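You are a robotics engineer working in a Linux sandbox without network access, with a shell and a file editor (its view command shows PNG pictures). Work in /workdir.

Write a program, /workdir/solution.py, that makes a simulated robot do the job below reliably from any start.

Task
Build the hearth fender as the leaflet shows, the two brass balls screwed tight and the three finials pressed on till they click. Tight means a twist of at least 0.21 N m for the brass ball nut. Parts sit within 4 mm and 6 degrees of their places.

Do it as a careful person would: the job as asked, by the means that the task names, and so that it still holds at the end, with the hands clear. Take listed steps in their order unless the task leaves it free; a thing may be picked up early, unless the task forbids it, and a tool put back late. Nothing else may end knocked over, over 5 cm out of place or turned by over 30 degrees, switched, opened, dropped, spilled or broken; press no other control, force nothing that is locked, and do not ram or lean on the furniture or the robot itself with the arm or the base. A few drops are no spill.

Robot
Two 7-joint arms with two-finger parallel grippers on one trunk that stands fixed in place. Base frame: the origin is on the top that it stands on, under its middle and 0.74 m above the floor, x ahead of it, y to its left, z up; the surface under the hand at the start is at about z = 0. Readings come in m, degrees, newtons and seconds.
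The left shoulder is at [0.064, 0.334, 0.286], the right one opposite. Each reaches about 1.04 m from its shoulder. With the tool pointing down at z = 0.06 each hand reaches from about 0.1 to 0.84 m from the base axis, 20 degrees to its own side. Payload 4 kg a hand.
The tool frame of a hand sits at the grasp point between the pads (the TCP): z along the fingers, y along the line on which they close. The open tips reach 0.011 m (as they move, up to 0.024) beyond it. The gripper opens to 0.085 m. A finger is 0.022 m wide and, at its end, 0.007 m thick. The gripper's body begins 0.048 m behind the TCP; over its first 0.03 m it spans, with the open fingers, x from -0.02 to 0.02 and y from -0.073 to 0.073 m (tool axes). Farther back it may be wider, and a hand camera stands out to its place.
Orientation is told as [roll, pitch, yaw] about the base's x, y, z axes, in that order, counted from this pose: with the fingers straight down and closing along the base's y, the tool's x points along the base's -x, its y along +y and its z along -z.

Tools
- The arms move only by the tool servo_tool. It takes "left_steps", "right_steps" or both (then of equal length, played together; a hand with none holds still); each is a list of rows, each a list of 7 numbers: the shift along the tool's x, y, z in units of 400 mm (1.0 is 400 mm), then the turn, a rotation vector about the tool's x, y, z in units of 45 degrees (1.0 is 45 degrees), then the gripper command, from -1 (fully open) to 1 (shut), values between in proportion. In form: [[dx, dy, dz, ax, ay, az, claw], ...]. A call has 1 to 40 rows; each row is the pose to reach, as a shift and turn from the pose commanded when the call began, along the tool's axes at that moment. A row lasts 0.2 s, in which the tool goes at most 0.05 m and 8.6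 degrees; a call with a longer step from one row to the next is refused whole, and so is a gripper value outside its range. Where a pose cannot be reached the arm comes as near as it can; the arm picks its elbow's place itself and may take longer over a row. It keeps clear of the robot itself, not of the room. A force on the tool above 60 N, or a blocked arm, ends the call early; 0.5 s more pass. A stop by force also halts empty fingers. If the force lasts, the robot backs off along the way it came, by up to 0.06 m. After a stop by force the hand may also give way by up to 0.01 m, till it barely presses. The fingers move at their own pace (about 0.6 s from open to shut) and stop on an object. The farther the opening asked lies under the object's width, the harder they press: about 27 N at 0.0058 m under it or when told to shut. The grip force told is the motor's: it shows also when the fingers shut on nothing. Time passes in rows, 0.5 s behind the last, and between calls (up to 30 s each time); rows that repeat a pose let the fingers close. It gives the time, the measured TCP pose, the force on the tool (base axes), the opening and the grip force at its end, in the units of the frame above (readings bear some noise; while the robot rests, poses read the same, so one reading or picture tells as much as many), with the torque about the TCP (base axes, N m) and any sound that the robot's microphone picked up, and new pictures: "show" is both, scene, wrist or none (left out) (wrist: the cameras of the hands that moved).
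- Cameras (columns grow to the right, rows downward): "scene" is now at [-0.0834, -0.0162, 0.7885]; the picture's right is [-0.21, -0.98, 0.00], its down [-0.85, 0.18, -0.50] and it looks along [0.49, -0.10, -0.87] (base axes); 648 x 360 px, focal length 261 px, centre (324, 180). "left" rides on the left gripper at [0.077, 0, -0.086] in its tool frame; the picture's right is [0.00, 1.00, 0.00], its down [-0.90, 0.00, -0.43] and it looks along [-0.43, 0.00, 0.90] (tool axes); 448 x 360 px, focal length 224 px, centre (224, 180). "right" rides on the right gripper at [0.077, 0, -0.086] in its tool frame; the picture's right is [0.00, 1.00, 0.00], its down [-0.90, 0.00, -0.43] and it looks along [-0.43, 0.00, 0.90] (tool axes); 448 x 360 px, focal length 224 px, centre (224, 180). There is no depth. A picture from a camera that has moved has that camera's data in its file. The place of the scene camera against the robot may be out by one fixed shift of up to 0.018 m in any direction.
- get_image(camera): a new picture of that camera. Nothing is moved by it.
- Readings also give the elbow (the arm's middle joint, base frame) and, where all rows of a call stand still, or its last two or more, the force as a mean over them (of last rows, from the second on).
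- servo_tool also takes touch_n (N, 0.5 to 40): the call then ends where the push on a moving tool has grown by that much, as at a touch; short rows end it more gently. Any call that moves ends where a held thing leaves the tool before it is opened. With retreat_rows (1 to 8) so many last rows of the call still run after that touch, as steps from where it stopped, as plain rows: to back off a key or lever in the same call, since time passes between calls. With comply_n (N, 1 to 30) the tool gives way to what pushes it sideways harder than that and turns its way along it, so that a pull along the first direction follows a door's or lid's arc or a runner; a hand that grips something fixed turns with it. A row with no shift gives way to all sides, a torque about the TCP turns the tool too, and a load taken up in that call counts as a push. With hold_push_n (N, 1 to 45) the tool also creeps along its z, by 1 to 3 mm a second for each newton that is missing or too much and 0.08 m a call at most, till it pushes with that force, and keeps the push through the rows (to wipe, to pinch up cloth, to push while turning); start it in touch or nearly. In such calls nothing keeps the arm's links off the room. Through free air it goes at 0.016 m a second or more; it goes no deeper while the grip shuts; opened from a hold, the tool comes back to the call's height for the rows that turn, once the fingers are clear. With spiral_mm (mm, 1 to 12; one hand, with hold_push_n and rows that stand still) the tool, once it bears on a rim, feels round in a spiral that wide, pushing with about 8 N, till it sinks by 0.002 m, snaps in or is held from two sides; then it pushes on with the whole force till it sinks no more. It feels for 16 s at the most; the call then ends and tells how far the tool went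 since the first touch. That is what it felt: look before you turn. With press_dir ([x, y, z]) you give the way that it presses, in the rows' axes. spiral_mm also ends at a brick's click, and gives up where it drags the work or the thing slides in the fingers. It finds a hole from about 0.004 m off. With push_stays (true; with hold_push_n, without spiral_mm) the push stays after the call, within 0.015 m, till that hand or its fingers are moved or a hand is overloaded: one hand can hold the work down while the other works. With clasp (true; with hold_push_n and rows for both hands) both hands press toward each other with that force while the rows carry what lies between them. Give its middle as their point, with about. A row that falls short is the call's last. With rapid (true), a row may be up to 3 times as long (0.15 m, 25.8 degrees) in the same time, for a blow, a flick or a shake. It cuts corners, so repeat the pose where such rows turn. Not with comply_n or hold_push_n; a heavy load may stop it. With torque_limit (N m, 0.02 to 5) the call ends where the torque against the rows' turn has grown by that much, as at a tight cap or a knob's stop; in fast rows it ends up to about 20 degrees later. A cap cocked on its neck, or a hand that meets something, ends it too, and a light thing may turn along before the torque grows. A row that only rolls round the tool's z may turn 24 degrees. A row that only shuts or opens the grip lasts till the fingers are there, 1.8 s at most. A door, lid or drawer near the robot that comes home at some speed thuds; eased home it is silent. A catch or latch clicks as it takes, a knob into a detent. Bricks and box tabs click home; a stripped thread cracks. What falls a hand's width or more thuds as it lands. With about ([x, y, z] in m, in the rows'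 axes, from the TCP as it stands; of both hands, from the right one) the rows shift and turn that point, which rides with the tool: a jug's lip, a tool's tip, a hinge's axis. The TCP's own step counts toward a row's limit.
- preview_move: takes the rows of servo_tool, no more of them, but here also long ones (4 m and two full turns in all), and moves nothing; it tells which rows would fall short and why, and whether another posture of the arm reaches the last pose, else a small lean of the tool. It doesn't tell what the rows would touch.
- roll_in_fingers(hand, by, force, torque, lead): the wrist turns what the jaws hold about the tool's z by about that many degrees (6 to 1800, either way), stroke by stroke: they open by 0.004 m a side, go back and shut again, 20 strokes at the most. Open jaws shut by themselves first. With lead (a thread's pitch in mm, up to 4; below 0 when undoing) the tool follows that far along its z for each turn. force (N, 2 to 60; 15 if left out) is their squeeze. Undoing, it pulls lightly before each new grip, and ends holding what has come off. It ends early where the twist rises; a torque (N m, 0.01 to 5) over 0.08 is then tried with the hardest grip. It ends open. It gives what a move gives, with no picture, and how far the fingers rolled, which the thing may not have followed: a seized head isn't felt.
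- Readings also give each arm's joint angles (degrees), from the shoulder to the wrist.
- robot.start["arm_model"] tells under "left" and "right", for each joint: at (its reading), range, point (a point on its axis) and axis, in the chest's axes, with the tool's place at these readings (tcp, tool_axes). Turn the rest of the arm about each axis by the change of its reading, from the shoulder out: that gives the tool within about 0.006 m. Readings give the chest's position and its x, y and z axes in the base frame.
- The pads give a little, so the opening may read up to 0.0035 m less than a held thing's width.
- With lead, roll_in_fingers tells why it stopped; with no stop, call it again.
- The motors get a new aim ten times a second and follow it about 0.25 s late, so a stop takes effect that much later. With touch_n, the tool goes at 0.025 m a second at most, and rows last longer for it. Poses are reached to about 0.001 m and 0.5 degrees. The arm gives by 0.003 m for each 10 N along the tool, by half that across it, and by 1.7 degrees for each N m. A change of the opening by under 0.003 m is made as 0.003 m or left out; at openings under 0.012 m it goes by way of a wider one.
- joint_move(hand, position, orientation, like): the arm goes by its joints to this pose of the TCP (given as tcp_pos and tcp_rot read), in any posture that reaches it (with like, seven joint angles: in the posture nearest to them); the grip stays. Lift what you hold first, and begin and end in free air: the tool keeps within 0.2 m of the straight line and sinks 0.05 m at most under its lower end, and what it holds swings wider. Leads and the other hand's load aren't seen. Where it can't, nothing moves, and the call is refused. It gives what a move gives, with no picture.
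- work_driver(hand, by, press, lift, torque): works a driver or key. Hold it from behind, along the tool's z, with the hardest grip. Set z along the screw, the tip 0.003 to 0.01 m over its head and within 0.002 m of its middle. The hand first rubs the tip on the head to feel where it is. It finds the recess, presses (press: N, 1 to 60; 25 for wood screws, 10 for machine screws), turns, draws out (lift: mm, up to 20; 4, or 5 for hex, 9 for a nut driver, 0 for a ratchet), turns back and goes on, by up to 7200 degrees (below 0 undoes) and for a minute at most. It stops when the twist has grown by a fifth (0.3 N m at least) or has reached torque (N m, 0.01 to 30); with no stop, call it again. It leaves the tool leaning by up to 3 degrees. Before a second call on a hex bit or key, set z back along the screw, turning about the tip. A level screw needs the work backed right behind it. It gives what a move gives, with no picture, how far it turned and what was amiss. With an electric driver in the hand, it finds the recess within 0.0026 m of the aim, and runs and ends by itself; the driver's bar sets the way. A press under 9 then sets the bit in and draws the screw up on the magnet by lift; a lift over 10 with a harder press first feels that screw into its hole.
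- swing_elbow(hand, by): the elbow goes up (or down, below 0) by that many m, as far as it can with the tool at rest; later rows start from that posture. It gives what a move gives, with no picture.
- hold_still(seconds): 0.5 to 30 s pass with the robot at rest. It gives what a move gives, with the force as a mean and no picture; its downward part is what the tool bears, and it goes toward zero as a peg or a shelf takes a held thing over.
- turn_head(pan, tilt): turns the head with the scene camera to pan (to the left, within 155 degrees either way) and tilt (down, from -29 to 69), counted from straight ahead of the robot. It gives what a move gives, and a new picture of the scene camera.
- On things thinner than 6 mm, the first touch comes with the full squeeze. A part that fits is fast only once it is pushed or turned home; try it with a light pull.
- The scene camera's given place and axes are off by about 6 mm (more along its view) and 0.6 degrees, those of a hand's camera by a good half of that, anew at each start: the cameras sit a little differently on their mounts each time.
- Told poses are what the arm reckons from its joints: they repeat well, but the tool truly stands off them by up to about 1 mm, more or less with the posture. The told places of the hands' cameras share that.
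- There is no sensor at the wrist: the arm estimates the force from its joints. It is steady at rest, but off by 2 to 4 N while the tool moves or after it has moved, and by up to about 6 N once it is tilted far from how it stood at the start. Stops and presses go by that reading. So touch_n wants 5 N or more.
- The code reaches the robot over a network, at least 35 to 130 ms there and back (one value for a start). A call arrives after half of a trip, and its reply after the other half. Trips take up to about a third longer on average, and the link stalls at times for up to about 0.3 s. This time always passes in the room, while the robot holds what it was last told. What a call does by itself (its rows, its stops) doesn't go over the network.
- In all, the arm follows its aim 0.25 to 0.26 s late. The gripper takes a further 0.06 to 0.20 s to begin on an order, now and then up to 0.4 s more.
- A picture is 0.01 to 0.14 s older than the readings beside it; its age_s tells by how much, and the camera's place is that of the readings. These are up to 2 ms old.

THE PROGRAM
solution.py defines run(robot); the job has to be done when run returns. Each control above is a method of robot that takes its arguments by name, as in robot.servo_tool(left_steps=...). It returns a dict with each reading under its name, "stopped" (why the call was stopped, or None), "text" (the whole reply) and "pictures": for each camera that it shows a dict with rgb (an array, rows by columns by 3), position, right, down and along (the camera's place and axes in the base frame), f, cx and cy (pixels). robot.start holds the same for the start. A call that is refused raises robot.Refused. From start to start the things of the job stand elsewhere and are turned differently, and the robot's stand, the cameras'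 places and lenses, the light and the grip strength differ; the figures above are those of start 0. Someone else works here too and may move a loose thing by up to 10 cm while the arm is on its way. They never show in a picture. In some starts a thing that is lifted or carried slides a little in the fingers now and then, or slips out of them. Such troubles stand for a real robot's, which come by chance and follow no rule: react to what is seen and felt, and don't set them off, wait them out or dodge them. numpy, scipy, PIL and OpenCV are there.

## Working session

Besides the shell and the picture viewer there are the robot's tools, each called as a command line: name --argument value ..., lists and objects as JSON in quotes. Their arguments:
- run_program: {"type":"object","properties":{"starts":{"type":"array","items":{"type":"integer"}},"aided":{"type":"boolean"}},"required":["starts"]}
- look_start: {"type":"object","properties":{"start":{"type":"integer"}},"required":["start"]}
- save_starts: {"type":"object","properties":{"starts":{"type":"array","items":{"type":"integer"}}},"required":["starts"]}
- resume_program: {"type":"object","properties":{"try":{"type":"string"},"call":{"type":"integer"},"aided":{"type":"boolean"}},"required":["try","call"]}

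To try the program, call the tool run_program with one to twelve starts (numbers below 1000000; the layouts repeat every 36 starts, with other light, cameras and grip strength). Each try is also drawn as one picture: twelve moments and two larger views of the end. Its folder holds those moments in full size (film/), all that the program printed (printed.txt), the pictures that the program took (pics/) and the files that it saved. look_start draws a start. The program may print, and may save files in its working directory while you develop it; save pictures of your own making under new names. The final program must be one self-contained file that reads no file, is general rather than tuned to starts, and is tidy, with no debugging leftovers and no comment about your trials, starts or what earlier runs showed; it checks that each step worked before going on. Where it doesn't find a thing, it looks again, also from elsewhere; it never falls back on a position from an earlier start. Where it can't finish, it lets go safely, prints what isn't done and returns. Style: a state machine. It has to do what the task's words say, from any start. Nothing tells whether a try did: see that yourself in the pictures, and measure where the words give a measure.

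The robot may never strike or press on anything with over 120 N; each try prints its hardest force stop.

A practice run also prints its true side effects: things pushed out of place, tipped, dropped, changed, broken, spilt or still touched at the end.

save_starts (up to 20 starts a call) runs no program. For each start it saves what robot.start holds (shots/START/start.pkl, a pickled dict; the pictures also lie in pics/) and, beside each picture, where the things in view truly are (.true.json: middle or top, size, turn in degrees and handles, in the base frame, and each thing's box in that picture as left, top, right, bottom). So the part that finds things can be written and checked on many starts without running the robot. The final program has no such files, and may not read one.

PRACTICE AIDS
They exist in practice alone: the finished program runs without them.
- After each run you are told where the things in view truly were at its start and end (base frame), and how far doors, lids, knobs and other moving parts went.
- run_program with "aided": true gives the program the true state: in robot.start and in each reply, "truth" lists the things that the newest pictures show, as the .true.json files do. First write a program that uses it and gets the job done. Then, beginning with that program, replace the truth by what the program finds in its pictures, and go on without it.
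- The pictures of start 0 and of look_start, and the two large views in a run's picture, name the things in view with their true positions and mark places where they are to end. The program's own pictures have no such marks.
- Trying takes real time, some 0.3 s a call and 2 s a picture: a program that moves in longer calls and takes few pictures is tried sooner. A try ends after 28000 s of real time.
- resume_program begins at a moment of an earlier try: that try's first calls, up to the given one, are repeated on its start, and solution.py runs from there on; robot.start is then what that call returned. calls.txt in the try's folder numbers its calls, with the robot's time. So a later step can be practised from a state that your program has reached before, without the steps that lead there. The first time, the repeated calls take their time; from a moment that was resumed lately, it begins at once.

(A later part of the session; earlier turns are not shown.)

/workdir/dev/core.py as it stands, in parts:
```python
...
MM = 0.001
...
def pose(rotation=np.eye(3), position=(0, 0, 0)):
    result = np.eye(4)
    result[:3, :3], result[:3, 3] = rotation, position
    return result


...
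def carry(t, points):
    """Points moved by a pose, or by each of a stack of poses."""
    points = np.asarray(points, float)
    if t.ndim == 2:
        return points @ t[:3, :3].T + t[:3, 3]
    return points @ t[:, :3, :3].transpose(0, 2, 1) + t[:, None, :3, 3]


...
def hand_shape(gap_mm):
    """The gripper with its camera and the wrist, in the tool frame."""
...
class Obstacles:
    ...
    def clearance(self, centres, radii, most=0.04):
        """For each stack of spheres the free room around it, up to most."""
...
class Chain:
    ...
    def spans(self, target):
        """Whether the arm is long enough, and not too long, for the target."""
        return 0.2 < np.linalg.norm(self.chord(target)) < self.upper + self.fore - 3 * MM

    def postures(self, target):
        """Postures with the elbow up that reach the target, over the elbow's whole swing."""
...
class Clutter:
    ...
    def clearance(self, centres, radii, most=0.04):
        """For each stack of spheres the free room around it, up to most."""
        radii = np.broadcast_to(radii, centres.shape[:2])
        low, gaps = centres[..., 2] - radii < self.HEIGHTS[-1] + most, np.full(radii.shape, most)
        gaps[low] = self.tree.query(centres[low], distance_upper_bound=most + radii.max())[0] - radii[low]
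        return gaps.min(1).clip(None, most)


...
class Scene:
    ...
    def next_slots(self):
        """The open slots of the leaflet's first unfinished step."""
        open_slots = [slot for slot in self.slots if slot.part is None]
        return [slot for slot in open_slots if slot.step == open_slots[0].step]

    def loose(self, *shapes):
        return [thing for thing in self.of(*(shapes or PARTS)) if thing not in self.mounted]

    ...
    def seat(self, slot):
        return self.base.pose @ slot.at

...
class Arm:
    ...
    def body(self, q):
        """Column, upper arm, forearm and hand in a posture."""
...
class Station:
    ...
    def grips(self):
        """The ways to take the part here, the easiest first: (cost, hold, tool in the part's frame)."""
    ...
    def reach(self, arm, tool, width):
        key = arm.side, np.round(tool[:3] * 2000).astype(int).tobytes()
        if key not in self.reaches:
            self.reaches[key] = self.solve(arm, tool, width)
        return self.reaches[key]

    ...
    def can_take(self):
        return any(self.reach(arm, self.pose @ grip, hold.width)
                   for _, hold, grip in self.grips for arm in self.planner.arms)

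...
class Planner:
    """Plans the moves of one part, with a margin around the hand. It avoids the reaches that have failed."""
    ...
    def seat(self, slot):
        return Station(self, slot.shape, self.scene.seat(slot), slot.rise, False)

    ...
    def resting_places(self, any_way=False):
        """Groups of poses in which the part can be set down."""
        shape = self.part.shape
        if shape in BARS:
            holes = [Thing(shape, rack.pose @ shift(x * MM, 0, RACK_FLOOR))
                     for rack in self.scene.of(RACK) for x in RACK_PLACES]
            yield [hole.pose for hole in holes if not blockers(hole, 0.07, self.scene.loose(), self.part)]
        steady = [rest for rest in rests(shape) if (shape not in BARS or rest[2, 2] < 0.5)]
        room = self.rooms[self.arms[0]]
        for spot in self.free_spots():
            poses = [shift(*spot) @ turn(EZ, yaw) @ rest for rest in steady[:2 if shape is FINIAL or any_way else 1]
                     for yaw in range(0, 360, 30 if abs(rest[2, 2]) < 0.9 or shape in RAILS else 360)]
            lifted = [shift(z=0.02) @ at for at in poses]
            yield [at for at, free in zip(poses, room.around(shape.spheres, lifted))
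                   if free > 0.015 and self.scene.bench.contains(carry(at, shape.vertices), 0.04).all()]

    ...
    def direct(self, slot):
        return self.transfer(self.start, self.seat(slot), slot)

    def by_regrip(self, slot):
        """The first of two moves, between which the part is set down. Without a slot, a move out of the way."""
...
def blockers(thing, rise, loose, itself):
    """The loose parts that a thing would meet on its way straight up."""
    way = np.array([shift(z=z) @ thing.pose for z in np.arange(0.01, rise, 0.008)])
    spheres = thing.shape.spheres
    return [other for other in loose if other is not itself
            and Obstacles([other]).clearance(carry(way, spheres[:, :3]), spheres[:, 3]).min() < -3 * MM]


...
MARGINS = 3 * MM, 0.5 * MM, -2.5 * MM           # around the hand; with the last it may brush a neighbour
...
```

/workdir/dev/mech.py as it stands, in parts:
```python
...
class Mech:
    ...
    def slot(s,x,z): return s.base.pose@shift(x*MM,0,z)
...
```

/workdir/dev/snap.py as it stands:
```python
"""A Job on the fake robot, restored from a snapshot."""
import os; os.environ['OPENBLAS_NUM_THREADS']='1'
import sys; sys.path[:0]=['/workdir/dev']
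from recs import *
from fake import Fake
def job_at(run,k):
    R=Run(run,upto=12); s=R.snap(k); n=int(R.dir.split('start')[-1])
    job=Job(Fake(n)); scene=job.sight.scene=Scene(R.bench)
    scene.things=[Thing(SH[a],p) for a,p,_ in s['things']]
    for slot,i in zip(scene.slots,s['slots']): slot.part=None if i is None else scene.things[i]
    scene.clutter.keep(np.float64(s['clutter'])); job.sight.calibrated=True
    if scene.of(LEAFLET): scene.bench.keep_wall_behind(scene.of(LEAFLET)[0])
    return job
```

```bash
cd /workdir && cat > /tmp/w/d3.py <<'EOF'
import sys; sys.path[:0]=['/workdir/dev','/tmp/w']
from snap import *
np.set_printoptions(precision=3,suppress=True,linewidth=150)
job=job_at(sys.argv[1],int(sys.argv[2])); sc=job.scene; slot=sc.next_slots[0]
part=sc.loose(slot.shape)[0]; print(part.middle,part.pose[:3,2],'slot',sc.seat(slot)[:3,3])
for margin in MARGINS[::2]:
    P=Planner(sc,job.arms,part,[],margin); st=P.start
    print(margin,'can take',st.can_take(),'blockers',blockers(part,0.05,sc.loose(),part),'direct',P.direct(slot),'regrip',P.by_regrip(slot),'away',P.by_regrip(None),len(st.grips))
for arm in job.arms:
    room=P.rooms[arm]
    for cost,hold,grip in st.grips[:14]:
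        tool=st.pose@grip; r=st.reach(arm,tool,hold.width)
        sp=hand_shape(round(hold.width/MM)+8).spheres; c=carry(np.array([tool]),sp[:,:3])
        print(arm.side,'%.1f'%cost,np.round(tool[:3,3],3),np.round(tool[:3,2],2),np.round(tool[:3,0],1),'spans',arm.chain.spans(tool),'things %.0f body %.0f col %.0f clut %.0f'%(1000*room.things.clearance(c,sp[:,3])[0],1000*room.body.clearance(c,sp[:,3],0.1)[0],1000*room.column.clearance(c,sp[:,3],0.1)[0],1000*sc.clutter.clearance(c,sp[:,3])[0]),len(arm.chain.postures(tool)),bool(r))
EOF
python3 /tmp/w/d3.py 024_start217 -1;  python3 /tmp/w/d3.py 024_start238 -1
```

```text
[ 0.29  -0.115  0.011] [ 0.362 -0.9   -0.242] slot [0.361 0.004 0.198]
0.003 can take False blockers [] direct None regrip None away None 20
-0.0025 can take False blockers [] direct None regrip None away None 20
left 0.1 [ 0.287 -0.11   0.027] [ 0.07 -0.18 -0.98] [-0.4  0.9 -0.2] spans True things -4 body 100 col 100 clut 40 49 False
left 0.1 [ 0.287 -0.11   0.027] [ 0.07 -0.18 -0.98] [ 0.4 -0.9  0.2] spans True things -4 body 100 col 100 clut 40 49 False
left 0.1 [ 0.29  -0.116  0.027] [-0.09  0.22 -0.97] [-0.4  0.9  0.2] spans True things -3 body 100 col 100 clut 40 46 False
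left 0.1 [ 0.29  -0.116  0.027] [-0.09  0.22 -0.97] [ 0.4 -0.9 -0.2] spans True things -3 body 100 col 100 clut 40 47 False
left 0.4 [ 0.291 -0.12   0.028] [-0.18  0.45 -0.87] [-0.3  0.8  0.5] spans True things -3 body 100 col 100 clut 40 38 False
left 0.4 [ 0.291 -0.12   0.028] [-0.18  0.45 -0.87] [ 0.3 -0.8 -0.5] spans True things -3 body 100 col 100 clut 40 39 False
left 0.4 [ 0.285 -0.105  0.028] [ 0.19 -0.48 -0.86] [-0.3  0.8 -0.5] spans True things -3 body 100 col 100 clut 40 49 False
left 0.4 [ 0.285 -0.105  0.028] [ 0.19 -0.48 -0.86] [ 0.3 -0.8  0.5] spans True things -3 body 100 col 100 clut 40 49 False
left 0.7 [ 0.292 -0.122  0.027] [-0.23  0.58 -0.78] [-0.3  0.7  0.6] spans True things -3 body 100 col 100 clut 40 20 False
left 0.7 [ 0.292 -0.122  0.027] [-0.23  0.58 -0.78] [ 0.3 -0.7 -0.6] spans True things -3 body 100 col 100 clut 40 21 False
left 1.0 [ 0.293 -0.124  0.025] [-0.28  0.7  -0.66] [-0.2  0.6  0.8] spans False things -3 body 100 col 100 clut 40 0 False
left 1.0 [ 0.293 -0.124  0.025] [-0.28  0.7  -0.66] [ 0.2 -0.6 -0.8] spans False things -3 body 100 col 100 clut 40 0 False
left 1.5 [ 0.294 -0.125  0.023] [-0.32  0.8  -0.52] [-0.2  0.5  0.9] spans False things -5 body 100 col 100 clut 40 0 False
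left 1.5 [ 0.294 -0.125  0.023] [-0.32  0.8  -0.52] [ 0.2 -0.5 -0.9] spans False things -5 body 100 col 100 clut 40 0 False
right 0.1 [ 0.287 -0.11   0.027] [ 0.07 -0.18 -0.98] [-0.4  0.9 -0.2] spans True things -4 body 100 col 100 clut 40 41 False
right 0.1 [ 0.287 -0.11   0.027] [ 0.07 -0.18 -0.98] [ 0.4 -0.9  0.2] spans True things -4 body 100 col 100 clut 40 41 False
right 0.1 [ 0.29  -0.116  0.027] [-0.09  0.22 -0.97] [-0.4  0.9  0.2] spans True things -3 body 100 col 100 clut 40 37 False
right 0.1 [ 0.29  -0.116  0.027] [-0.09  0.22 -0.97] [ 0.4 -0.9 -0.2] spans True things -3 body 100 col 100 clut 40 37 False
right 0.4 [ 0.291 -0.12   0.028] [-0.18  0.45 -0.87] [-0.3  0.8  0.5] spans True things -3 body 100 col 100 clut 40 33 False
right 0.4 [ 0.291 -0.12   0.028] [-0.18  0.45 -0.87] [ 0.3 -0.8 -0.5] spans True things -3 body 100 col 100 clut 40 33 False
right 0.4 [ 0.285 -0.105  0.028] [ 0.19 -0.48 -0.86] [-0.3  0.8 -0.5] spans True things -3 body 100 col 100 clut 40 41 False
right 0.4 [ 0.285 -0.105  0.028] [ 0.19 -0.48 -0.86] [ 0.3 -0.8  0.5] spans True things -3 body 100 col 100 clut 40 41 False
right 0.7 [ 0.292 -0.122  0.027] [-0.23  0.58 -0.78] [-0.3  0.7  0.6] spans True things -3 body 100 col 100 clut 40 41 False
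right 0.7 [ 0.292 -0.122  0.027] [-0.23  0.58 -0.78] [ 0.3 -0.7 -0.6] spans True things -3 body 100 col 100 clut 40 41 False
right 1.0 [ 0.293 -0.124  0.025] [-0.28  0.7  -0.66] [-0.2  0.6  0.8] spans True things -3 body 100 col 100 clut 40 37 False
right 1.0 [ 0.293 -0.124  0.025] [-0.28  0.7  -0.66] [ 0.2 -0.6 -0.8] spans True things -3 body 100 col 100 clut 40 37 False
right 1.5 [ 0.294 -0.125  0.023] [-0.32  0.8  -0.52] [-0.2  0.5  0.9] spans True things -5 body 100 col 100 clut 40 37 False
right 1.5 [ 0.294 -0.125  0.023] [-0.32  0.8  -0.52] [ 0.2 -0.5 -0.9] spans True things -5 body 100 col 100 clut 40 37 False
[ 0.143 -0.358  0.011] [ 0.239  0.969 -0.062] slot [ 0.36  -0.345  0.198]
0.003 can take False blockers [] direct None regrip None away None 20
-0.0025 can take False blockers [] direct None regrip None away None 20
left 0.0 [ 0.143 -0.36   0.027] [-0.01 -0.06 -1.  ] [-0.2 -1.   0.1] spans True things 40 body -29 col 100 clut 40 41 False
left 0.0 [ 0.143 -0.36   0.027] [-0.01 -0.06 -1.  ] [ 0.2  1.  -0.1] spans True things 40 body -29 col 100 clut 40 41 False
left 0.1 [ 0.144 -0.356  0.028] [-0.08 -0.31 -0.95] [-0.2 -0.9  0.3] spans True things 40 body -31 col 100 clut 40 47 False
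left 0.1 [ 0.144 -0.356  0.028] [-0.08 -0.31 -0.95] [ 0.2  0.9 -0.3] spans True things 40 body -31 col 100 clut 40 47 False
left 0.2 [ 0.141 -0.366  0.028] [ 0.09  0.35 -0.93] [-0.2 -0.9 -0.4] spans False things 40 body -15 col 100 clut 40 0 False
left 0.2 [ 0.141 -0.366  0.028] [ 0.09  0.35 -0.93] [0.2 0.9 0.4] spans False things 40 body -15 col 100 clut 40 0 False
left 0.4 [ 0.144 -0.353  0.028] [-0.11 -0.46 -0.88] [-0.2 -0.9  0.5] spans True things 40 body -23 col 100 clut 40 46 False
left 0.4 [ 0.144 -0.353  0.028] [-0.11 -0.46 -0.88] [ 0.2  0.9 -0.5] spans True things 40 body -23 col 100 clut 40 46 False
left 0.6 [ 0.145 -0.351  0.027] [-0.15 -0.61 -0.78] [-0.2 -0.8  0.6] spans True things 40 body -14 col 100 clut 40 50 False
left 0.6 [ 0.145 -0.351  0.027] [-0.15 -0.61 -0.78] [ 0.2  0.8 -0.6] spans True things 40 body -14 col 100 clut 40 50 False
left 0.7 [ 0.14  -0.371  0.027] [ 0.16  0.64 -0.75] [-0.2 -0.7 -0.7] spans False things 40 body -5 col 100 clut 40 0 False
left 0.7 [ 0.14  -0.371  0.027] [ 0.16  0.64 -0.75] [0.2 0.7 0.7] spans False things 40 body -5 col 100 clut 40 0 False
left 1.0 [ 0.145 -0.349  0.026] [-0.18 -0.73 -0.66] [-0.2 -0.6  0.7] spans True things 40 body -11 col 100 clut 40 48 False
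left 1.0 [ 0.145 -0.349  0.026] [-0.18 -0.73 -0.66] [ 0.2  0.6 -0.7] spans True things 40 body -11 col 100 clut 40 48 False
right 0.0 [ 0.143 -0.36   0.027] [-0.01 -0.06 -1.  ] [-0.2 -1.   0.1] spans False things 40 body 100 col -29 clut 40 0 False
right 0.0 [ 0.143 -0.36   0.027] [-0.01 -0.06 -1.  ] [ 0.2  1.  -0.1] spans False things 40 body 100 col -29 clut 40 0 False
right 0.1 [ 0.144 -0.356  0.028] [-0.08 -0.31 -0.95] [-0.2 -0.9  0.3] spans False things 40 body 100 col -31 clut 40 0 False
right 0.1 [ 0.144 -0.356  0.028] [-0.08 -0.31 -0.95] [ 0.2  0.9 -0.3] spans False things 40 body 100 col -31 clut 40 0 False
right 0.2 [ 0.141 -0.366  0.028] [ 0.09  0.35 -0.93] [-0.2 -0.9 -0.4] spans False things 40 body 100 col -15 clut 40 0 False
right 0.2 [ 0.141 -0.366  0.028] [ 0.09  0.35 -0.93] [0.2 0.9 0.4] spans False things 40 body 100 col -15 clut 40 0 False
right 0.4 [ 0.144 -0.353  0.028] [-0.11 -0.46 -0.88] [-0.2 -0.9  0.5] spans False things 40 body 100 col -23 clut 40 0 False
right 0.4 [ 0.144 -0.353  0.028] [-0.11 -0.46 -0.88] [ 0.2  0.9 -0.5] spans False things 40 body 100 col -23 clut 40 0 False
right 0.6 [ 0.145 -0.351  0.027] [-0.15 -0.61 -0.78] [-0.2 -0.8  0.6] spans True things 40 body 100 col -14 clut 40 0 False
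right 0.6 [ 0.145 -0.351  0.027] [-0.15 -0.61 -0.78] [ 0.2  0.8 -0.6] spans True things 40 body 100 col -14 clut 40 0 False
right 0.7 [ 0.14  -0.371  0.027] [ 0.16  0.64 -0.75] [-0.2 -0.7 -0.7] spans True things 40 body 100 col -5 clut 40 0 False
right 0.7 [ 0.14  -0.371  0.027] [ 0.16  0.64 -0.75] [0.2 0.7 0.7] spans True things 40 body 100 col -5 clut 40 0 False
right 1.0 [ 0.145 -0.349  0.026] [-0.18 -0.73 -0.66] [-0.2 -0.6  0.7] spans True things 40 body 100 col -11 clut 40 19 False
right 1.0 [ 0.145 -0.349  0.026] [-0.18 -0.73 -0.66] [ 0.2  0.6 -0.7] spans True things 40 body 100 col -11 clut 40 20 False
```

```bash
cd /workdir && for r in 217 219 220 228 232 234 238; do echo "=== $r"; grep -E "PRINT Step|SETBACK|  move |== survey|height|== put_aside|== withdraw|== unscrew|DEV|Trace" runs/024_start$r/log.txt | grep -B4 -A3 -E "SETBACK|withdraw|unscrew" | grep -v "^--" | sed -E 's/ cpu.*//; s/grip \[.*\] lean/lean/; s/stopped \(.*hand\): //' | cut -c1-125 | awk -v r=$r '(r==217 && NR>22){exit} {print}'; done
```

```text
=== 217
  move collared post [0.386, 0.413, 0.106] z[0.01, -0.0, 1.0] 0.65 left to slot 1 cost 0.5 lean 0 open 0.036000000000000004
  height 0.0
PRINT Step 2: a collared post is in place
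  move knuckled bar [0.206, 0.326, 0.013] z[0.48, -0.88, -0.09] 0.99 right to slot 2 cost 5.5 lean 50 open 0.0360000000000000
!! SETBACK the right arm was stopped on its way: the held thing left the tool; the commanded pose is now the measured one
  move knuckled bar [0.214, 0.301, 0.013] z[0.59, -0.81, -0.09] 0.97 right to slot 2 cost 6.1 lean 40 open 0.0360000000000000
  height -0.2
PRINT Step 3: a knuckled bar is in place
  move forged ring [0.336, -0.417, 0.023] z[-0.86, 0.51, -0.0] 0.97 right to slot 9 cost 0.9 lean 0 open 0.036000000000000004
  height -0.1
PRINT Step 5: a forged ring is in place
  move brass rail [0.473, 0.263, 0.004] z[-0.0, 0.0, 1.0] 0.73 left to slot 10 cost 3.5 lean 15 open 0.048
!! SETBACK the brass rail has slipped out
  move forged ring [0.321, 0.053, 0.015] z[-0.11, 0.04, 0.99] 0.91 right to [0.175, 0.0, 0.023] cost 6.1 lean 31 open 0.07100
!! SETBACK the forged ring has slipped out
  move forged ring [0.304, 0.056, 0.006] z[-0.0, 0.0, 1.0] 0.83 right to [0.175, 0.0, 0.023] cost 5.1 lean 55 open 0.07100000
  move forged ring [0.173, 0.001, 0.023] z[0.5, 0.87, -0.0] 0.97 left to slot 7 cost 0.4 lean 0 open 0.036000000000000004
  height 0.2
PRINT Step 5: a forged ring is in place
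  move brass rail [0.461, 0.079, 0.086] z[-0.15, 0.81, 0.56] 0.64 right to [0.175, 0.0, 0.0] cost 12.6 lean 42 open 0.038
!! SETBACK the brass rail is not where it was
  move brass rail [0.496, 0.04, 0.004] z[-0.0, -0.0, 1.0] 0.74 left to slot 10 cost 1.7 lean 0 open 0.048
=== 219
  move twisted bar [0.351, 0.457, 0.107] z[0.01, 0.0, 1.0] 0.40 left to slot 4 cost 0.4 lean 0 open 0.036000000000000004
  height 1.4
PRINT Step 3: a twisted bar is in place
  move channel rail [0.198, 0.126, 0.006] z[-0.0, 0.0, 1.0] 0.76 right to slot 5 cost 2.3 lean 0 open 0.05
!! SETBACK the fingers met something at the channel rail
  move channel rail [0.211, 0.223, 0.006] z[-0.0, 0.0, 1.0] 0.84 right to slot 5 cost 2.4 lean 0 open 0.05
  height 0.1
PRINT Step 4: a channel rail is in place
  move forged ring [0.173, -0.067, 0.023] z[-0.95, -0.31, -0.0] 0.98 left to slot 6 cost 0.4 lean 0 open 0.036000000000000004
!! SETBACK the forged ring has slipped out
  move forged ring [0.2, -0.144, 0.023] z[0.95, 0.31, -0.0] 0.94 left to slot 6 cost 0.4 lean 0 open 0.036000000000000004
!! SETBACK the left arm was stopped on its way: the held thing left the tool; the commanded pose is now the measured one
  move forged ring [0.381, -0.136, 0.023] z[-1.0, 0.07, -0.0] 0.94 left to slot 6 cost 0.9 lean 0 open 0.036000000000000004
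  height -0.2
PRINT Step 5: a forged ring is in place
  move forged ring [0.183, 0.004, 0.023] z[-0.5, 0.87, -0.0] 0.97 left to slot 8 cost 0.4 lean 0 open 0.036000000000000004
  height -0.1
PRINT Step 5: a forged ring is in place
  move forged ring [0.04, -0.054, 0.022] z[0.06, 0.86, 0.51] 0.81 left to slot 9 cost 4.7 lean 42 open 0.036000000000000004
!! SETBACK the fingers did not shut on the forged ring
  move forged ring [0.042, -0.065, 0.006] z[-0.0, -0.0, 1.0] 0.97 left to [0.175, 0.0, 0.023] cost 5.5 lean 55 open 0.0710000
  move forged ring [0.178, 0.002, 0.023] z[0.49, -0.87, 0.0] 0.95 right to slot 9 cost 0.4 lean 0 open 0.036000000000000004
  height 0.4
  move brass rail [0.494, 0.064, 0.004] z[-0.0, -0.0, 1.0] 0.92 left to slot 10 cost 1.0 lean 0 open 0.048
  height 0.4
PRINT Step 6: a brass rail is in place
  move brass ball nut [0.402, -0.229, 0.017] z[-0.0, 0.0, 1.0] 0.99 right to slot 11 cost 0.7 lean 0 open 0.055
!! SETBACK the brass ball nut has slipped out
  move brass ball nut [0.401, -0.229, 0.018] z[0.0, -0.0, 1.0] 0.99 right to slot 11 cost 0.6 lean 0 open 0.055
  height 7.4
  height 0.1
=== 220
  height 7.2
  height -3.9
PRINT Step 7: a brass ball nut is in place
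  move bud finial [0.376, -0.463, 0.012] z[0.7, 0.72, 0.02] 0.98 right to slot 13 cost 3.6 lean 44 open 0.048
!! SETBACK the bud finial is not where it was
  move bud finial [0.253, -0.24, 0.012] z[0.31, -0.95, 0.02] 0.99 right to slot 13 cost 4.5 lean 54 open 0.038
  height 0.2
  height -4.9
  move bud finial [0.334, -0.4, 0.012] z[-0.95, -0.31, 0.02] 0.89 right to [0.207, -0.01, 0.016] cost 2.0 lean 1 open 0.048
  move bud finial [0.224, 0.004, 0.011] z[0.89, 0.39, -0.24] 0.96 left to slot 14 cost 5.1 lean 49 open 0.048
  height 6.3
  height 1.9
== withdraw
  height -3.3
  height 3.0
== withdraw
!! SETBACK the bud finial does not go in
== put_aside
  move bud finial [0.18, -0.121, 0.011] z[0.45, 0.86, -0.24] 0.98 right to slot 14 cost 4.8 lean 59 open 0.048
  height 2.1
=== 228
  height 1.6
PRINT Step 7: a brass ball nut is in place
  move brass ball nut [0.07, -0.229, 0.018] z[0.0, 0.0, 1.0] 0.99 left to [0.225, 0.0, 0.0] cost 1.6 lean 25 open 0.055
  move brass ball nut [0.225, 0.0, 0.018] z[0.0, 0.0, 1.0] 0.99 right to slot 12 cost 0.4 lean 0 open 0.055
!! SETBACK the right arm was stopped on its way: the held thing left the tool; the commanded pose is now the measured one
  move brass ball nut [0.129, -0.033, 0.015] z[1.0, -0.05, -0.0] 0.98 left to [0.225, 0.0, 0.0] cost 7.7 lean 29 open 0.055
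  move brass ball nut [0.224, 0.0, 0.018] z[-0.0, 0.0, 1.0] 0.99 right to slot 12 cost 0.4 lean 0 open 0.055
  height 7.3
=== 232
PRINT Step 7: a brass ball nut is in place
  move brass ball nut [0.441, -0.295, 0.017] z[0.0, 0.0, 1.0] 0.99 right to slot 12 cost 0.6 lean 0 open 0.055
  height 6.3
  height 4.7
== unscrew
== withdraw
!! SETBACK the brass ball nut does not go in
== put_aside
  move brass ball nut [0.525, -0.3, 0.017] z[0.0, -0.0, 1.0] 0.97 right to slot 12 cost 0.6 lean 0 open 0.055
  height 7.9
=== 234
  height 7.7
  height 0.2
PRINT Step 7: a brass ball nut is in place
  move bud finial [0.403, -0.504, 0.012] z[0.94, -0.33, 0.02] 0.97 right to slot 13 cost 3.7 lean 34 open 0.048
!! SETBACK the right arm was stopped on its way: the held thing left the tool; the commanded pose is now the measured one
  move bud finial [0.191, -0.369, 0.012] z[0.95, -0.3, 0.02] 0.99 right to slot 13 cost 5.4 lean 24 open 0.048
  height 1.4
  height -0.0
=== 238
  height 7.0
  height -0.0
PRINT Step 7: a brass ball nut is in place
  move brass ball nut [0.417, -0.506, 0.018] z[0.0, 0.0, 1.0] 0.98 right to slot 12 cost 0.4 lean 0 open 0.055
!! SETBACK the right arm was stopped on its way: the held thing left the tool; the commanded pose is now the measured one
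  move brass ball nut [0.522, -0.539, 0.015] z[-0.54, 0.81, 0.24] 0.97 right to [0.5, 0.0, 0.0] cost 6.3 lean 25 open 0.045
  move brass ball nut [0.5, -0.001, 0.018] z[-0.0, 0.0, 1.0] 0.99 right to slot 12 cost 0.5 lean 0 open 0.055
  height 9.4
  height 0.5
  height -1.2
PRINT Step 8: a bud finial is in place
  move bud finial [0.149, -0.362, 0.012] z[-0.0, 1.0, 0.02] 0.99 right to [0.435, -0.607, 0.016] cost 4.3 lean 46 open 0.038
!! SETBACK the bud finial has slipped out
== survey
== survey
== survey
```

```bash
cd /workdir && ls -la src dev && wc -l src/*.py && cat src/f_plans.py
```

```text
dev:
total 280
drwxr-xr-x 3 agent agent   4096 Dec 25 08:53 .
drwxr-xr-x 8 agent agent   4096 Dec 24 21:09 ..
drwxr-xr-x 2 agent agent   4096 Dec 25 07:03 __pycache__
-rw-r--r-- 1 agent agent    929 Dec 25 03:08 brief.py
-rw-r--r-- 1 agent agent    274 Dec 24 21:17 build.py
-rw-r--r-- 1 agent agent    973 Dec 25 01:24 cases.py
-rw-r--r-- 1 agent agent   2551 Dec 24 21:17 collect.py
-rw-r--r-- 1 agent agent 140111 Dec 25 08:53 core.py
-rw-r--r-- 1 agent agent   1678 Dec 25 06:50 data.py
-rw-r--r-- 1 agent agent    563 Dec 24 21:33 draw.py
-rw-r--r-- 1 agent agent    352 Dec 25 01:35 ed.py
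-rw-r--r-- 1 agent agent   1860 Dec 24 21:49 fake.py
-rw-r--r-- 1 agent agent    966 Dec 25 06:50 heads.py
-rw-r--r-- 1 agent agent   1789 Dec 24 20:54 lib0.py
-rw-r--r-- 1 agent agent   7830 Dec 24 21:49 mech.py
-rw-r--r-- 1 agent agent    915 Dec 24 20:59 mont.py
-rw-r--r-- 1 agent agent    727 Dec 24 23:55 ov.py
-rw-r--r-- 1 agent agent  10418 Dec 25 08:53 rec.py
-rw-r--r-- 1 agent agent   3533 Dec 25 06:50 recs.py
-rw-r--r-- 1 agent agent   1597 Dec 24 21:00 rect.py
-rw-r--r-- 1 agent agent   1455 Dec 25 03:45 res.py
-rw-r--r-- 1 agent agent   2855 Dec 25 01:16 sets.py
-rw-r--r-- 1 agent agent    240 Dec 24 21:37 short.sh
-rw-r--r-- 1 agent agent    831 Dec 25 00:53 slides.py
-rw-r--r-- 1 agent agent    660 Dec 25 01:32 snap.py
-rw-r--r-- 1 agent agent   1128 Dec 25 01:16 t_survey.py
-rw-r--r-- 1 agent agent    766 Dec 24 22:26 truth.py
-rw-r--r-- 1 agent agent    137 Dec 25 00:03 x_aid.py
-rw-r--r-- 1 agent agent     65 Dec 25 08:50 x_in.py
-rw-r--r-- 1 agent agent    574 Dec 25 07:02 x_inj.py
-rw-r--r-- 1 agent agent    134 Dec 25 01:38 x_rec.py
-rw-r--r-- 1 agent agent    381 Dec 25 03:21 x_study.py
-rw-r--r-- 1 agent agent   1577 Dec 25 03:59 x_t1.py

src:
total 168
drwxr-xr-x 2 agent agent  4096 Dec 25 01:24 .
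drwxr-xr-x 8 agent agent  4096 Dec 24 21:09 ..
-rw-r--r-- 1 agent agent  2825 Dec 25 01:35 a_geometry.py
-rw-r--r-- 1 agent agent 11408 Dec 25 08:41 b1_shapes.py
-rw-r--r-- 1 agent agent  4705 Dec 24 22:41 b2_kinematics.py
-rw-r--r-- 1 agent agent  7431 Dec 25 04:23 c1_pictures.py
-rw-r--r-- 1 agent agent 13590 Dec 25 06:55 c2_fitting.py
-rw-r--r-- 1 agent agent 24316 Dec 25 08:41 c3_search.py
-rw-r--r-- 1 agent agent  8489 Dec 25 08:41 d_scene.py
-rw-r--r-- 1 agent agent 13310 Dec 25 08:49 e_arm.py
-rw-r--r-- 1 agent agent 17254 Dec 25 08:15 f_plans.py
-rw-r--r-- 1 agent agent 14474 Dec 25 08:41 g_sight.py
-rw-r--r-- 1 agent agent 22289 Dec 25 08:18 h_job.py
    96 src/a_geometry.py
   222 src/b1_shapes.py
    94 src/b2_kinematics.py
   140 src/c1_pictures.py
   234 src/c2_fitting.py
   438 src/c3_search.py
   169 src/d_scene.py
   260 src/e_arm.py
   323 src/f_plans.py
   266 src/g_sight.py
   473 src/h_job.py
  2715 total
# ----------------------------------------------------------------------------- plans

APPROACH, TIP_ROOM = 0.07, 1.5 * MM
FROM_ABOVE = pose(TOOL_DOWN)
BALANCE = 92 * MM       # a bar's centre of mass, over its foot


@functools.cache
def twins(shape):
    """The turns that leave a part looking the same."""
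    if shape in RAILS:
        turns = [np.eye(4), turn(EZ, 180)]
        return np.array(turns + [t @ shift(z=RAIL_THICKNESS) @ turn(EX, 180) for t in turns if shape is BRASS])
    turns = [turn(EZ, a) for a in range(0, 360, 90 if shape in BARS else 15)]
    return np.array(turns + [t @ turn(EX, 180) for t in turns if shape is RING])


def levelled(shape, at):
    """The pose of a lying part, rolled about its axis till its y axis is level."""
    if shape in RAILS or abs(at[2, 2]) > 0.97:
        return at
    return aimed(at[:3, 2], -EZ, at[:3, 3])


class Hold:
    """A way to hold a part: the point between the pads with the tool's axes, and how deep it lies in the fingers."""

    def __init__(self, frame, width, depth, cost, lever=0.0):
        self.frame, self.width, self.depth, self.cost, self.lever = frame, width * MM, depth * MM, cost, lever
        self.tool = frame @ shift(z=self.depth - tip_reach(self.width))

    def clears(self, shape):
        """Whether only the pads touch the part."""
        hand = Obstacles([Thing(hand_shape(round(self.width / MM) + 3), self.tool)])
        return hand.clearance(shape.spheres[None, :, :3], shape.spheres[:, 3])[0] > 0


@functools.cache
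def holds(shape):
    def leaning(x, z, *leans):
        return [(shift(x * MM, 0, z * MM) @ turn(EY, lean) @ FROM_ABOVE, abs(lean))
                for lean in sorted({*leans, *(-np.array(leans))})]

    some = 0, 15, 25, 35, 45, 55, 65
    if shape in BARS:
        spots = [(160, 19, 0), (166, 12, 0.2), (140, 14, 0.3), (90 if shape is POST else 115, 11, 0.5), (42, 11, 2)]
        ways = [Hold(frame, 12, depth, cost, abs(z * MM - BALANCE))
                for z, depth, cost in spots for frame, _ in leaning(0, z, *some, 75, 90, 110)]
    elif shape in RAILS:
        ways = [Hold(frame, 26 if shape is CHANNEL else 24, 6, abs(x) / 30 + lean / 20, abs(x) * MM)
                for x in (0, 15, -15, 30, -30, 48, -48) for frame, lean in leaning(x, 7, *some[:4])]
    elif shape is RING:
        ways = [Hold(turn(EX, 90) @ shift(z=RING_RADIUS) @ FROM_ABOVE, 12, depth, cost)
                for depth, cost in ((24, 0), (14, 0.4))]
        ways += [Hold(frame, 47, 8, 1) for frame, _ in leaning(0, 3, *some, 75, 90)]
    else:
        height, width, depth = (BALL_MIDDLE, 31, 10) if shape is NUT else (BUD_BELLY, 24, 8)
        ways = [Hold(frame, width, depth, 0) for frame, _ in leaning(0, height / MM, *some, 75, 90, 115, 135)]
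    return [hold for hold in ways if hold.clears(shape)]


def awkwardness(tools):
    """The cost of leaning a tool, and of tilting the line on which its fingers close."""
    lean, tilt = angle(tools[..., :3, 2], -EZ), np.abs(tools[..., 2, 1])
    return np.where((lean < 93) & (tilt < 0.75), (lean / 48) ** 2 + 5 * tilt, np.inf)


def off_the_bench(tool, width):
    """The tool, raised in the plane between its fingers where their tips would meet the bench."""
    side, up = width / 2 + 14 * MM, EZ - tool[2, 1] * tool[:3, 1]
    corners = list(itertools.product((-11 * MM, 11 * MM), (-side, side), [tip_reach(width)]))
    return shift(*up / up[2] * max(0.0, TIP_ROOM - carry(tool, corners)[:, 2].min())) @ tool


class Reach:
    """The straight stretches of an arm from free air to a part and back, with the fingers' opening."""

    def __init__(self, arm, poses, postures, opening, cost):
        self.arm, self.poses, self.postures, self.opening, self.cost = arm, poses, postures, opening, cost


class Station:
    """A pose of a part, from which it is lifted by rise or to which it is lowered, maybe from aside."""

    def __init__(self, planner, shape, at, rise, taking, aside=0.0):
        self.planner, self.shape, self.pose, self.rise, self.taking = planner, shape, at, rise, taking
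        self.aside, self.reaches = aside, {}

    def grips(self):
        """The ways to take the part here, the easiest first: (cost, hold, tool in the part's frame)."""
        found, lying = [], np.hypot(*self.pose[:2, 2])
        for hold in (h for h in holds(self.shape) if h.lever * lying < 0.052):
            tools = self.pose @ twins(self.shape) @ hold.tool
            for tool, cost in zip(tools, awkwardness(tools)):
                if cost < 4:
                    raised = off_the_bench(tool, hold.width)
                    bite = hold.depth + (raised - tool)[:3, 3] @ tool[:3, 2]
                    if bite > 2.5 * MM and raised[2, 3] - tool[2, 3] < 8 * MM:
                        cost += hold.cost + 40 * hold.lever * lying + max(0, 1 - bite / (5 * MM))
                        found.append((cost, hold, inverse(self.pose) @ raised))
        return sorted(found, key=lambda grip: grip[0])

    def reach(self, arm, tool, width):
        key = arm.side, np.round(tool[:3] * 2000).astype(int).tobytes()
        if key not in self.reaches:
            self.reaches[key] = self.solve(arm, tool, width)
        return self.reaches[key]

    def solve(self, arm, tool, width):
        """Near the end of the arm's reach the stretches are cut short."""
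        back = APPROACH if arm.chain.spans(tool @ shift(z=-APPROACH - 0.01)) else 0.03
        rise = self.rise if arm.chain.spans(shift(z=self.rise + 0.01) @ tool) else self.rise - 0.015
        top = shift(*rise * EZ + self.aside) @ tool
        poses = [tool @ shift(z=-back), tool, top][::1 if self.taking else -1]
        if not all(arm.chain.spans(p) for p in poses) or self.planner.shuns(arm, tool):
            return None
        room, need = self.planner.rooms[arm], self.planner.margin
        upward = [between(tool, top, z / rise) for z in (0, 0.012, 0.028, *np.arange(0.05, rise, 0.03))]
        backward = [tool @ shift(z=-z) for z in np.minimum((0, 0.012, 0.028, 0.048, APPROACH), back)]
        shut = room.around(hand_shape(round(width / MM)).spheres, upward).min()
        openings = []
        for k, play in enumerate(((24, 14, 8) if self.taking else (16, 8)) if shut > need else ()):
            free = min(shut, room.around(hand_shape(round(width / MM) + play).spheres, backward).min())
            if free > need:
                openings.append((0.3 * k + max(0, 1 - free / (8 * MM)), width + play * MM))
        if not openings:
            return None
        way = poses[:1] + [p for a, b in zip(poses, poses[1:]) for p in line(a, b, 0.08)]
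        postures, strain = arm.postures_along(way, room)
        if not len(postures):
            return None
        cost, opening = min(openings)
        return Reach(arm, poses, postures, opening, cost + strain + (back < APPROACH or rise < self.rise))

    def can_take(self):
        return any(self.reach(arm, self.pose @ grip, hold.width)
                   for _, hold, grip in self.grips for arm in self.planner.arms)

    def leaving(self, arm, grip, width, limit=np.inf):
        """The best reach that leaves the part here, held with this tool pose in its frame: (cost, reach, twin)."""
        tools, best = self.pose @ twins(self.shape) @ grip, None
        costs = awkwardness(tools)
        for k in np.argsort(costs):
            if not costs[k] < limit:
                break
            reach = self.reach(arm, tools[k], width)
            if reach and costs[k] + reach.cost < limit:
                best = costs[k] + reach.cost, reach, twins(self.shape)[k]
                limit = best[0] - 0.1
        return best


class Move:
    """A part's way from where it lies to a goal, which is a slot of the fender or a place to regrip it."""

    def __init__(self, part, hold, grip, pick, start, goal, slot, cost):
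        self.part, self.hold, self.grip, self.pick, self.arm = part, hold, grip, pick, pick.arm
        self.start, self.goal, self.slot, self.cost, self.tries = start, goal, slot, cost, 0

    @property
    def is_held(self):
        return -5 * MM < self.arm.gap - self.hold.width < 6 * MM

    @property
    def entry(self):
        """So high over its goal the part meets what it goes into or onto."""
        in_rack = self.part.shape in BARS and self.goal[2, 2] > 0.9
        return self.slot.entry if self.slot else (RACK_TOP - RACK_FLOOR) * in_rack


class Planner:
    """Plans the moves of one part, with a margin around the hand. It avoids the reaches that have failed."""

    def __init__(self, scene, arms, part, failed, margin=3 * MM):
        self.scene, self.arms, self.part, self.failed, self.margin = scene, arms, part, failed, margin
        self.others = scene.without(part)
        self.rooms = {arm: Room(arm, self.others, scene, berth=BERTH if margin > MM else BERTH / 2) for arm in arms}

    def shuns(self, arm, tool):
        return any(other is arm and np.less(apart(tool, at), (0.01, 8)).all() for other, at in self.failed)

    def station(self, at, taking):
        """A pose on the bench, in the bar block or on the fender."""
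        shape, base = self.part.shape, self.scene.base
        rise = 0.07 if shape in BARS and at[2, 2] > 0.9 else 0.055
        if (np.abs(carry(inverse(base.pose) @ at, shape.middle)[:2]) < (0.145, 0.016)).all():
            rise = max(rise, PIN_TOP + 0.03 - carry(at, shape.vertices)[:, 2].min())
        return Station(self, shape, levelled(shape, at), rise, taking)

    def start(self):
        """Where the part is taken. A lying bar with no room over it is taken aslant, and rolls to suit the pads."""
        level = self.station(self.part.pose, True)
        rolls = (0, 15, -15, 25, -25) if level.shape in BARS and level.pose[2, 2] < 0.5 and self.margin < MM else ()
        stations = (Station(self, level.shape, level.pose @ turn(EZ, roll), level.rise, True) for roll in rolls)
        return next(filter(Station.can_take, stations), level)

    def seat(self, slot):
        return Station(self, slot.shape, self.scene.seat(slot), slot.rise, False)

    @staticmethod
    def suits(slot, hold):
        """Nuts are turned about the tool's axis, rails must hang level, and rings go in only when held by their faces."""
        if slot.shape is NUT:
            return hold.frame[2, 2] < -0.999
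        if slot.shape in RAILS:
            return hold.lever < 0.035
        return slot.shape is not RING or hold.width < 0.02

    def transfer(self, start, end, slot=None, limit=9.0):
        """The best move between two stations."""
        grips = [(cost + awkwardness(end.pose @ twins(end.shape) @ grip).min(), cost, hold, grip)
                 for cost, hold, grip in start.grips if slot is None or self.suits(slot, hold)]
        best = None
        for least, cost, hold, grip in sorted(grips, key=lambda g: g[0]):
            if least + 0.8 > limit:
                break
            for arm in self.arms:
                pick = start.reach(arm, start.pose @ grip, hold.width)
                put = pick and end.leaving(arm, grip, hold.width, limit - cost - pick.cost)
                if put:
                    limit = cost + pick.cost + put[0]
                    best = Move(self.part, hold, grip, pick, start.pose, end.pose, slot, limit)
        return best

    def free_spots(self):
        """Roomy places on the bench that lie well for both arms, or for one of them."""
        grid = np.stack(np.meshgrid(np.arange(0.1, 0.8, 0.025), np.arange(-0.7, 0.7, 0.025), 0.0), -1).reshape(-1, 3)
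        grid = grid[self.scene.bench.contains(grid, 0.08)]
        stalks = grid[:, None] + np.outer((0.015, 0.06, 0.12), EZ)
        free = np.minimum(Obstacles(self.others + [MAST]).clearance(stalks, np.zeros(3), 0.1),
                          self.scene.clutter.clearance(stalks, np.zeros(3), 0.1))
        stretch = [np.abs(np.linalg.norm((grid - arm.chain.shoulder)[:, :2], axis=1) - 0.47) for arm in self.arms]
        costs, spots = [np.where(free > 0.04, s - 2 * free, np.inf) for s in (np.max(stretch, 0), *stretch)], []
        for cost in costs * 4:
            if np.isfinite(cost.min()):
                spots.append(grid[cost.argmin()])
                for other in costs:
                    other[np.linalg.norm(grid - spots[-1], axis=1) < 0.07] = np.inf
        return spots

    def resting_places(self, any_way=False):
        """Groups of poses in which the part can be set down."""
        shape = self.part.shape
        if shape in BARS:
            holes = [Thing(shape, rack.pose @ shift(x * MM, 0, RACK_FLOOR))
                     for rack in self.scene.of(RACK) for x in RACK_PLACES]
            yield [hole.pose for hole in holes if not blockers(hole, 0.07, self.scene.loose(), self.part)]
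        steady = [rest for rest in rests(shape) if (shape not in BARS or rest[2, 2] < 0.5)]
        room = self.rooms[self.arms[0]]
        for spot in self.free_spots():
            poses = [shift(*spot) @ turn(EZ, yaw) @ rest for rest in steady[:2 if shape is FINIAL or any_way else 1]
                     for yaw in range(0, 360, 30 if abs(rest[2, 2]) < 0.9 or shape in RAILS else 360)]
            lifted = [shift(z=0.02) @ at for at in poses]
            yield [at for at, free in zip(poses, room.around(shape.spheres, lifted))
                   if free > 0.015 and self.scene.bench.contains(carry(at, shape.vertices), 0.04).all()]

    def tipping(self, hold):
        """A bench pose to which the upright bar in the fingers can be tipped over its foot, and the reach for it."""
        arm, shape, pivot = self.arms[0], self.part.shape, inverse(hold.tool) @ hold.frame
        swivelled = max((pivot @ turn(EY, degrees) @ inverse(pivot) @ arm.load.pose for degrees in (90, -90)),
                        key=lambda load: load[2, 2])
        length = np.linalg.norm((arm.load.pose - pivot)[:3, 3])
        for at in (p for places in self.resting_places() for p in places if p[2, 2] < 0.5):
            over = shift(z=hold.depth) @ levelled(shape, at)        # the finger tips stand out under the bar
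            station = Station(self, shape, over, length + 0.02, False, -length * at[:3, 2])
            found = station.leaving(arm, inverse(swivelled), hold.width, 5)
            if found:
                return at, found[1]
        return None, None

    def direct(self, slot):
        return self.transfer(self.start, self.seat(slot), slot)

    def by_regrip(self, slot):
        """The first of two moves, between which the part is set down. Without a slot, a move out of the way."""
        seat, best, limit = slot and self.seat(slot), None, 16.0
        for places in self.resting_places(any_way=not slot) if self.start.can_take() else ():
            for at in (p for p in places if not np.less(apart(p, self.part.pose), (0.06, 20 if slot else 200)).all()):
                second = seat and self.transfer(self.station(at, True), seat, slot, min(7.0, limit - 2))
                rest = second.cost if second else 0
                first = (second or not slot) and self.transfer(self.start, self.station(at, False), None, limit - rest)
                if first:
                    best, limit = first, first.cost + rest
            if best:
                break
        return best


def blockers(thing, rise, loose, itself):
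    """The loose parts that a thing would meet on its way straight up."""
    way = np.array([shift(z=z) @ thing.pose for z in np.arange(0.01, rise, 0.008)])
    spheres = thing.shape.spheres
    return [other for other in loose if other is not itself
            and Obstacles([other]).clearance(carry(way, spheres[:, :3]), spheres[:, 3]).min() < -3 * MM]


def viewpoints(arm, room, target, distance, taken, steep, across, best_dip):
    """Postures from which the hand's camera sees a point, the best first; they differ from the camera poses taken.

    With steep, the distance is the camera's height, and it looks straight down or else aslant along across.
    """
    options = []
    for azimuth, dip in itertools.product(range(0, 360, 30), (90, 72, 55, 108, 125) if steep else (80, 60, 45, 110)):
        cos, sin = np.cos(np.radians(dip)), np.sin(np.radians(dip))
        view, down = cos * heading(azimuth) - sin * EZ, sin * heading(azimuth) + cos * EZ
        camera = aimed(view, np.cross(down, view), target - view * distance / (sin if steep else 1)) @ turn(EX, -14)
        tool = camera @ inverse(CAMERA_MOUNT)
        if not arm.chain.spans(tool) or room.around(arm.spheres()[0], [tool])[0] < 0.025:
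            continue
        postures, cost = arm.postures_along([tool], room)
        if len(postures):
            cost += 0.4 * np.abs(postures[0] - arm.q).max()
            if steep:
                cost += abs(90 - dip) / 15 if across is None else 12 * max(0, 0.48 - abs(view @ across))
            else:
                cost += abs(dip - best_dip) / 40 + 4 * room.screens(camera[:3, 3], target - 0.03 * view)
            for other in taken:
                cost += 3 * max(0, 1 - angle(view, target - other[:3, 3]) / 45)
                cost += 2 * max(0, 1 - apart(camera, other)[1] / 100)
            options.append((cost, len(options), postures[0]))
    return [(cost, q) for cost, _, q in sorted(options)]
```

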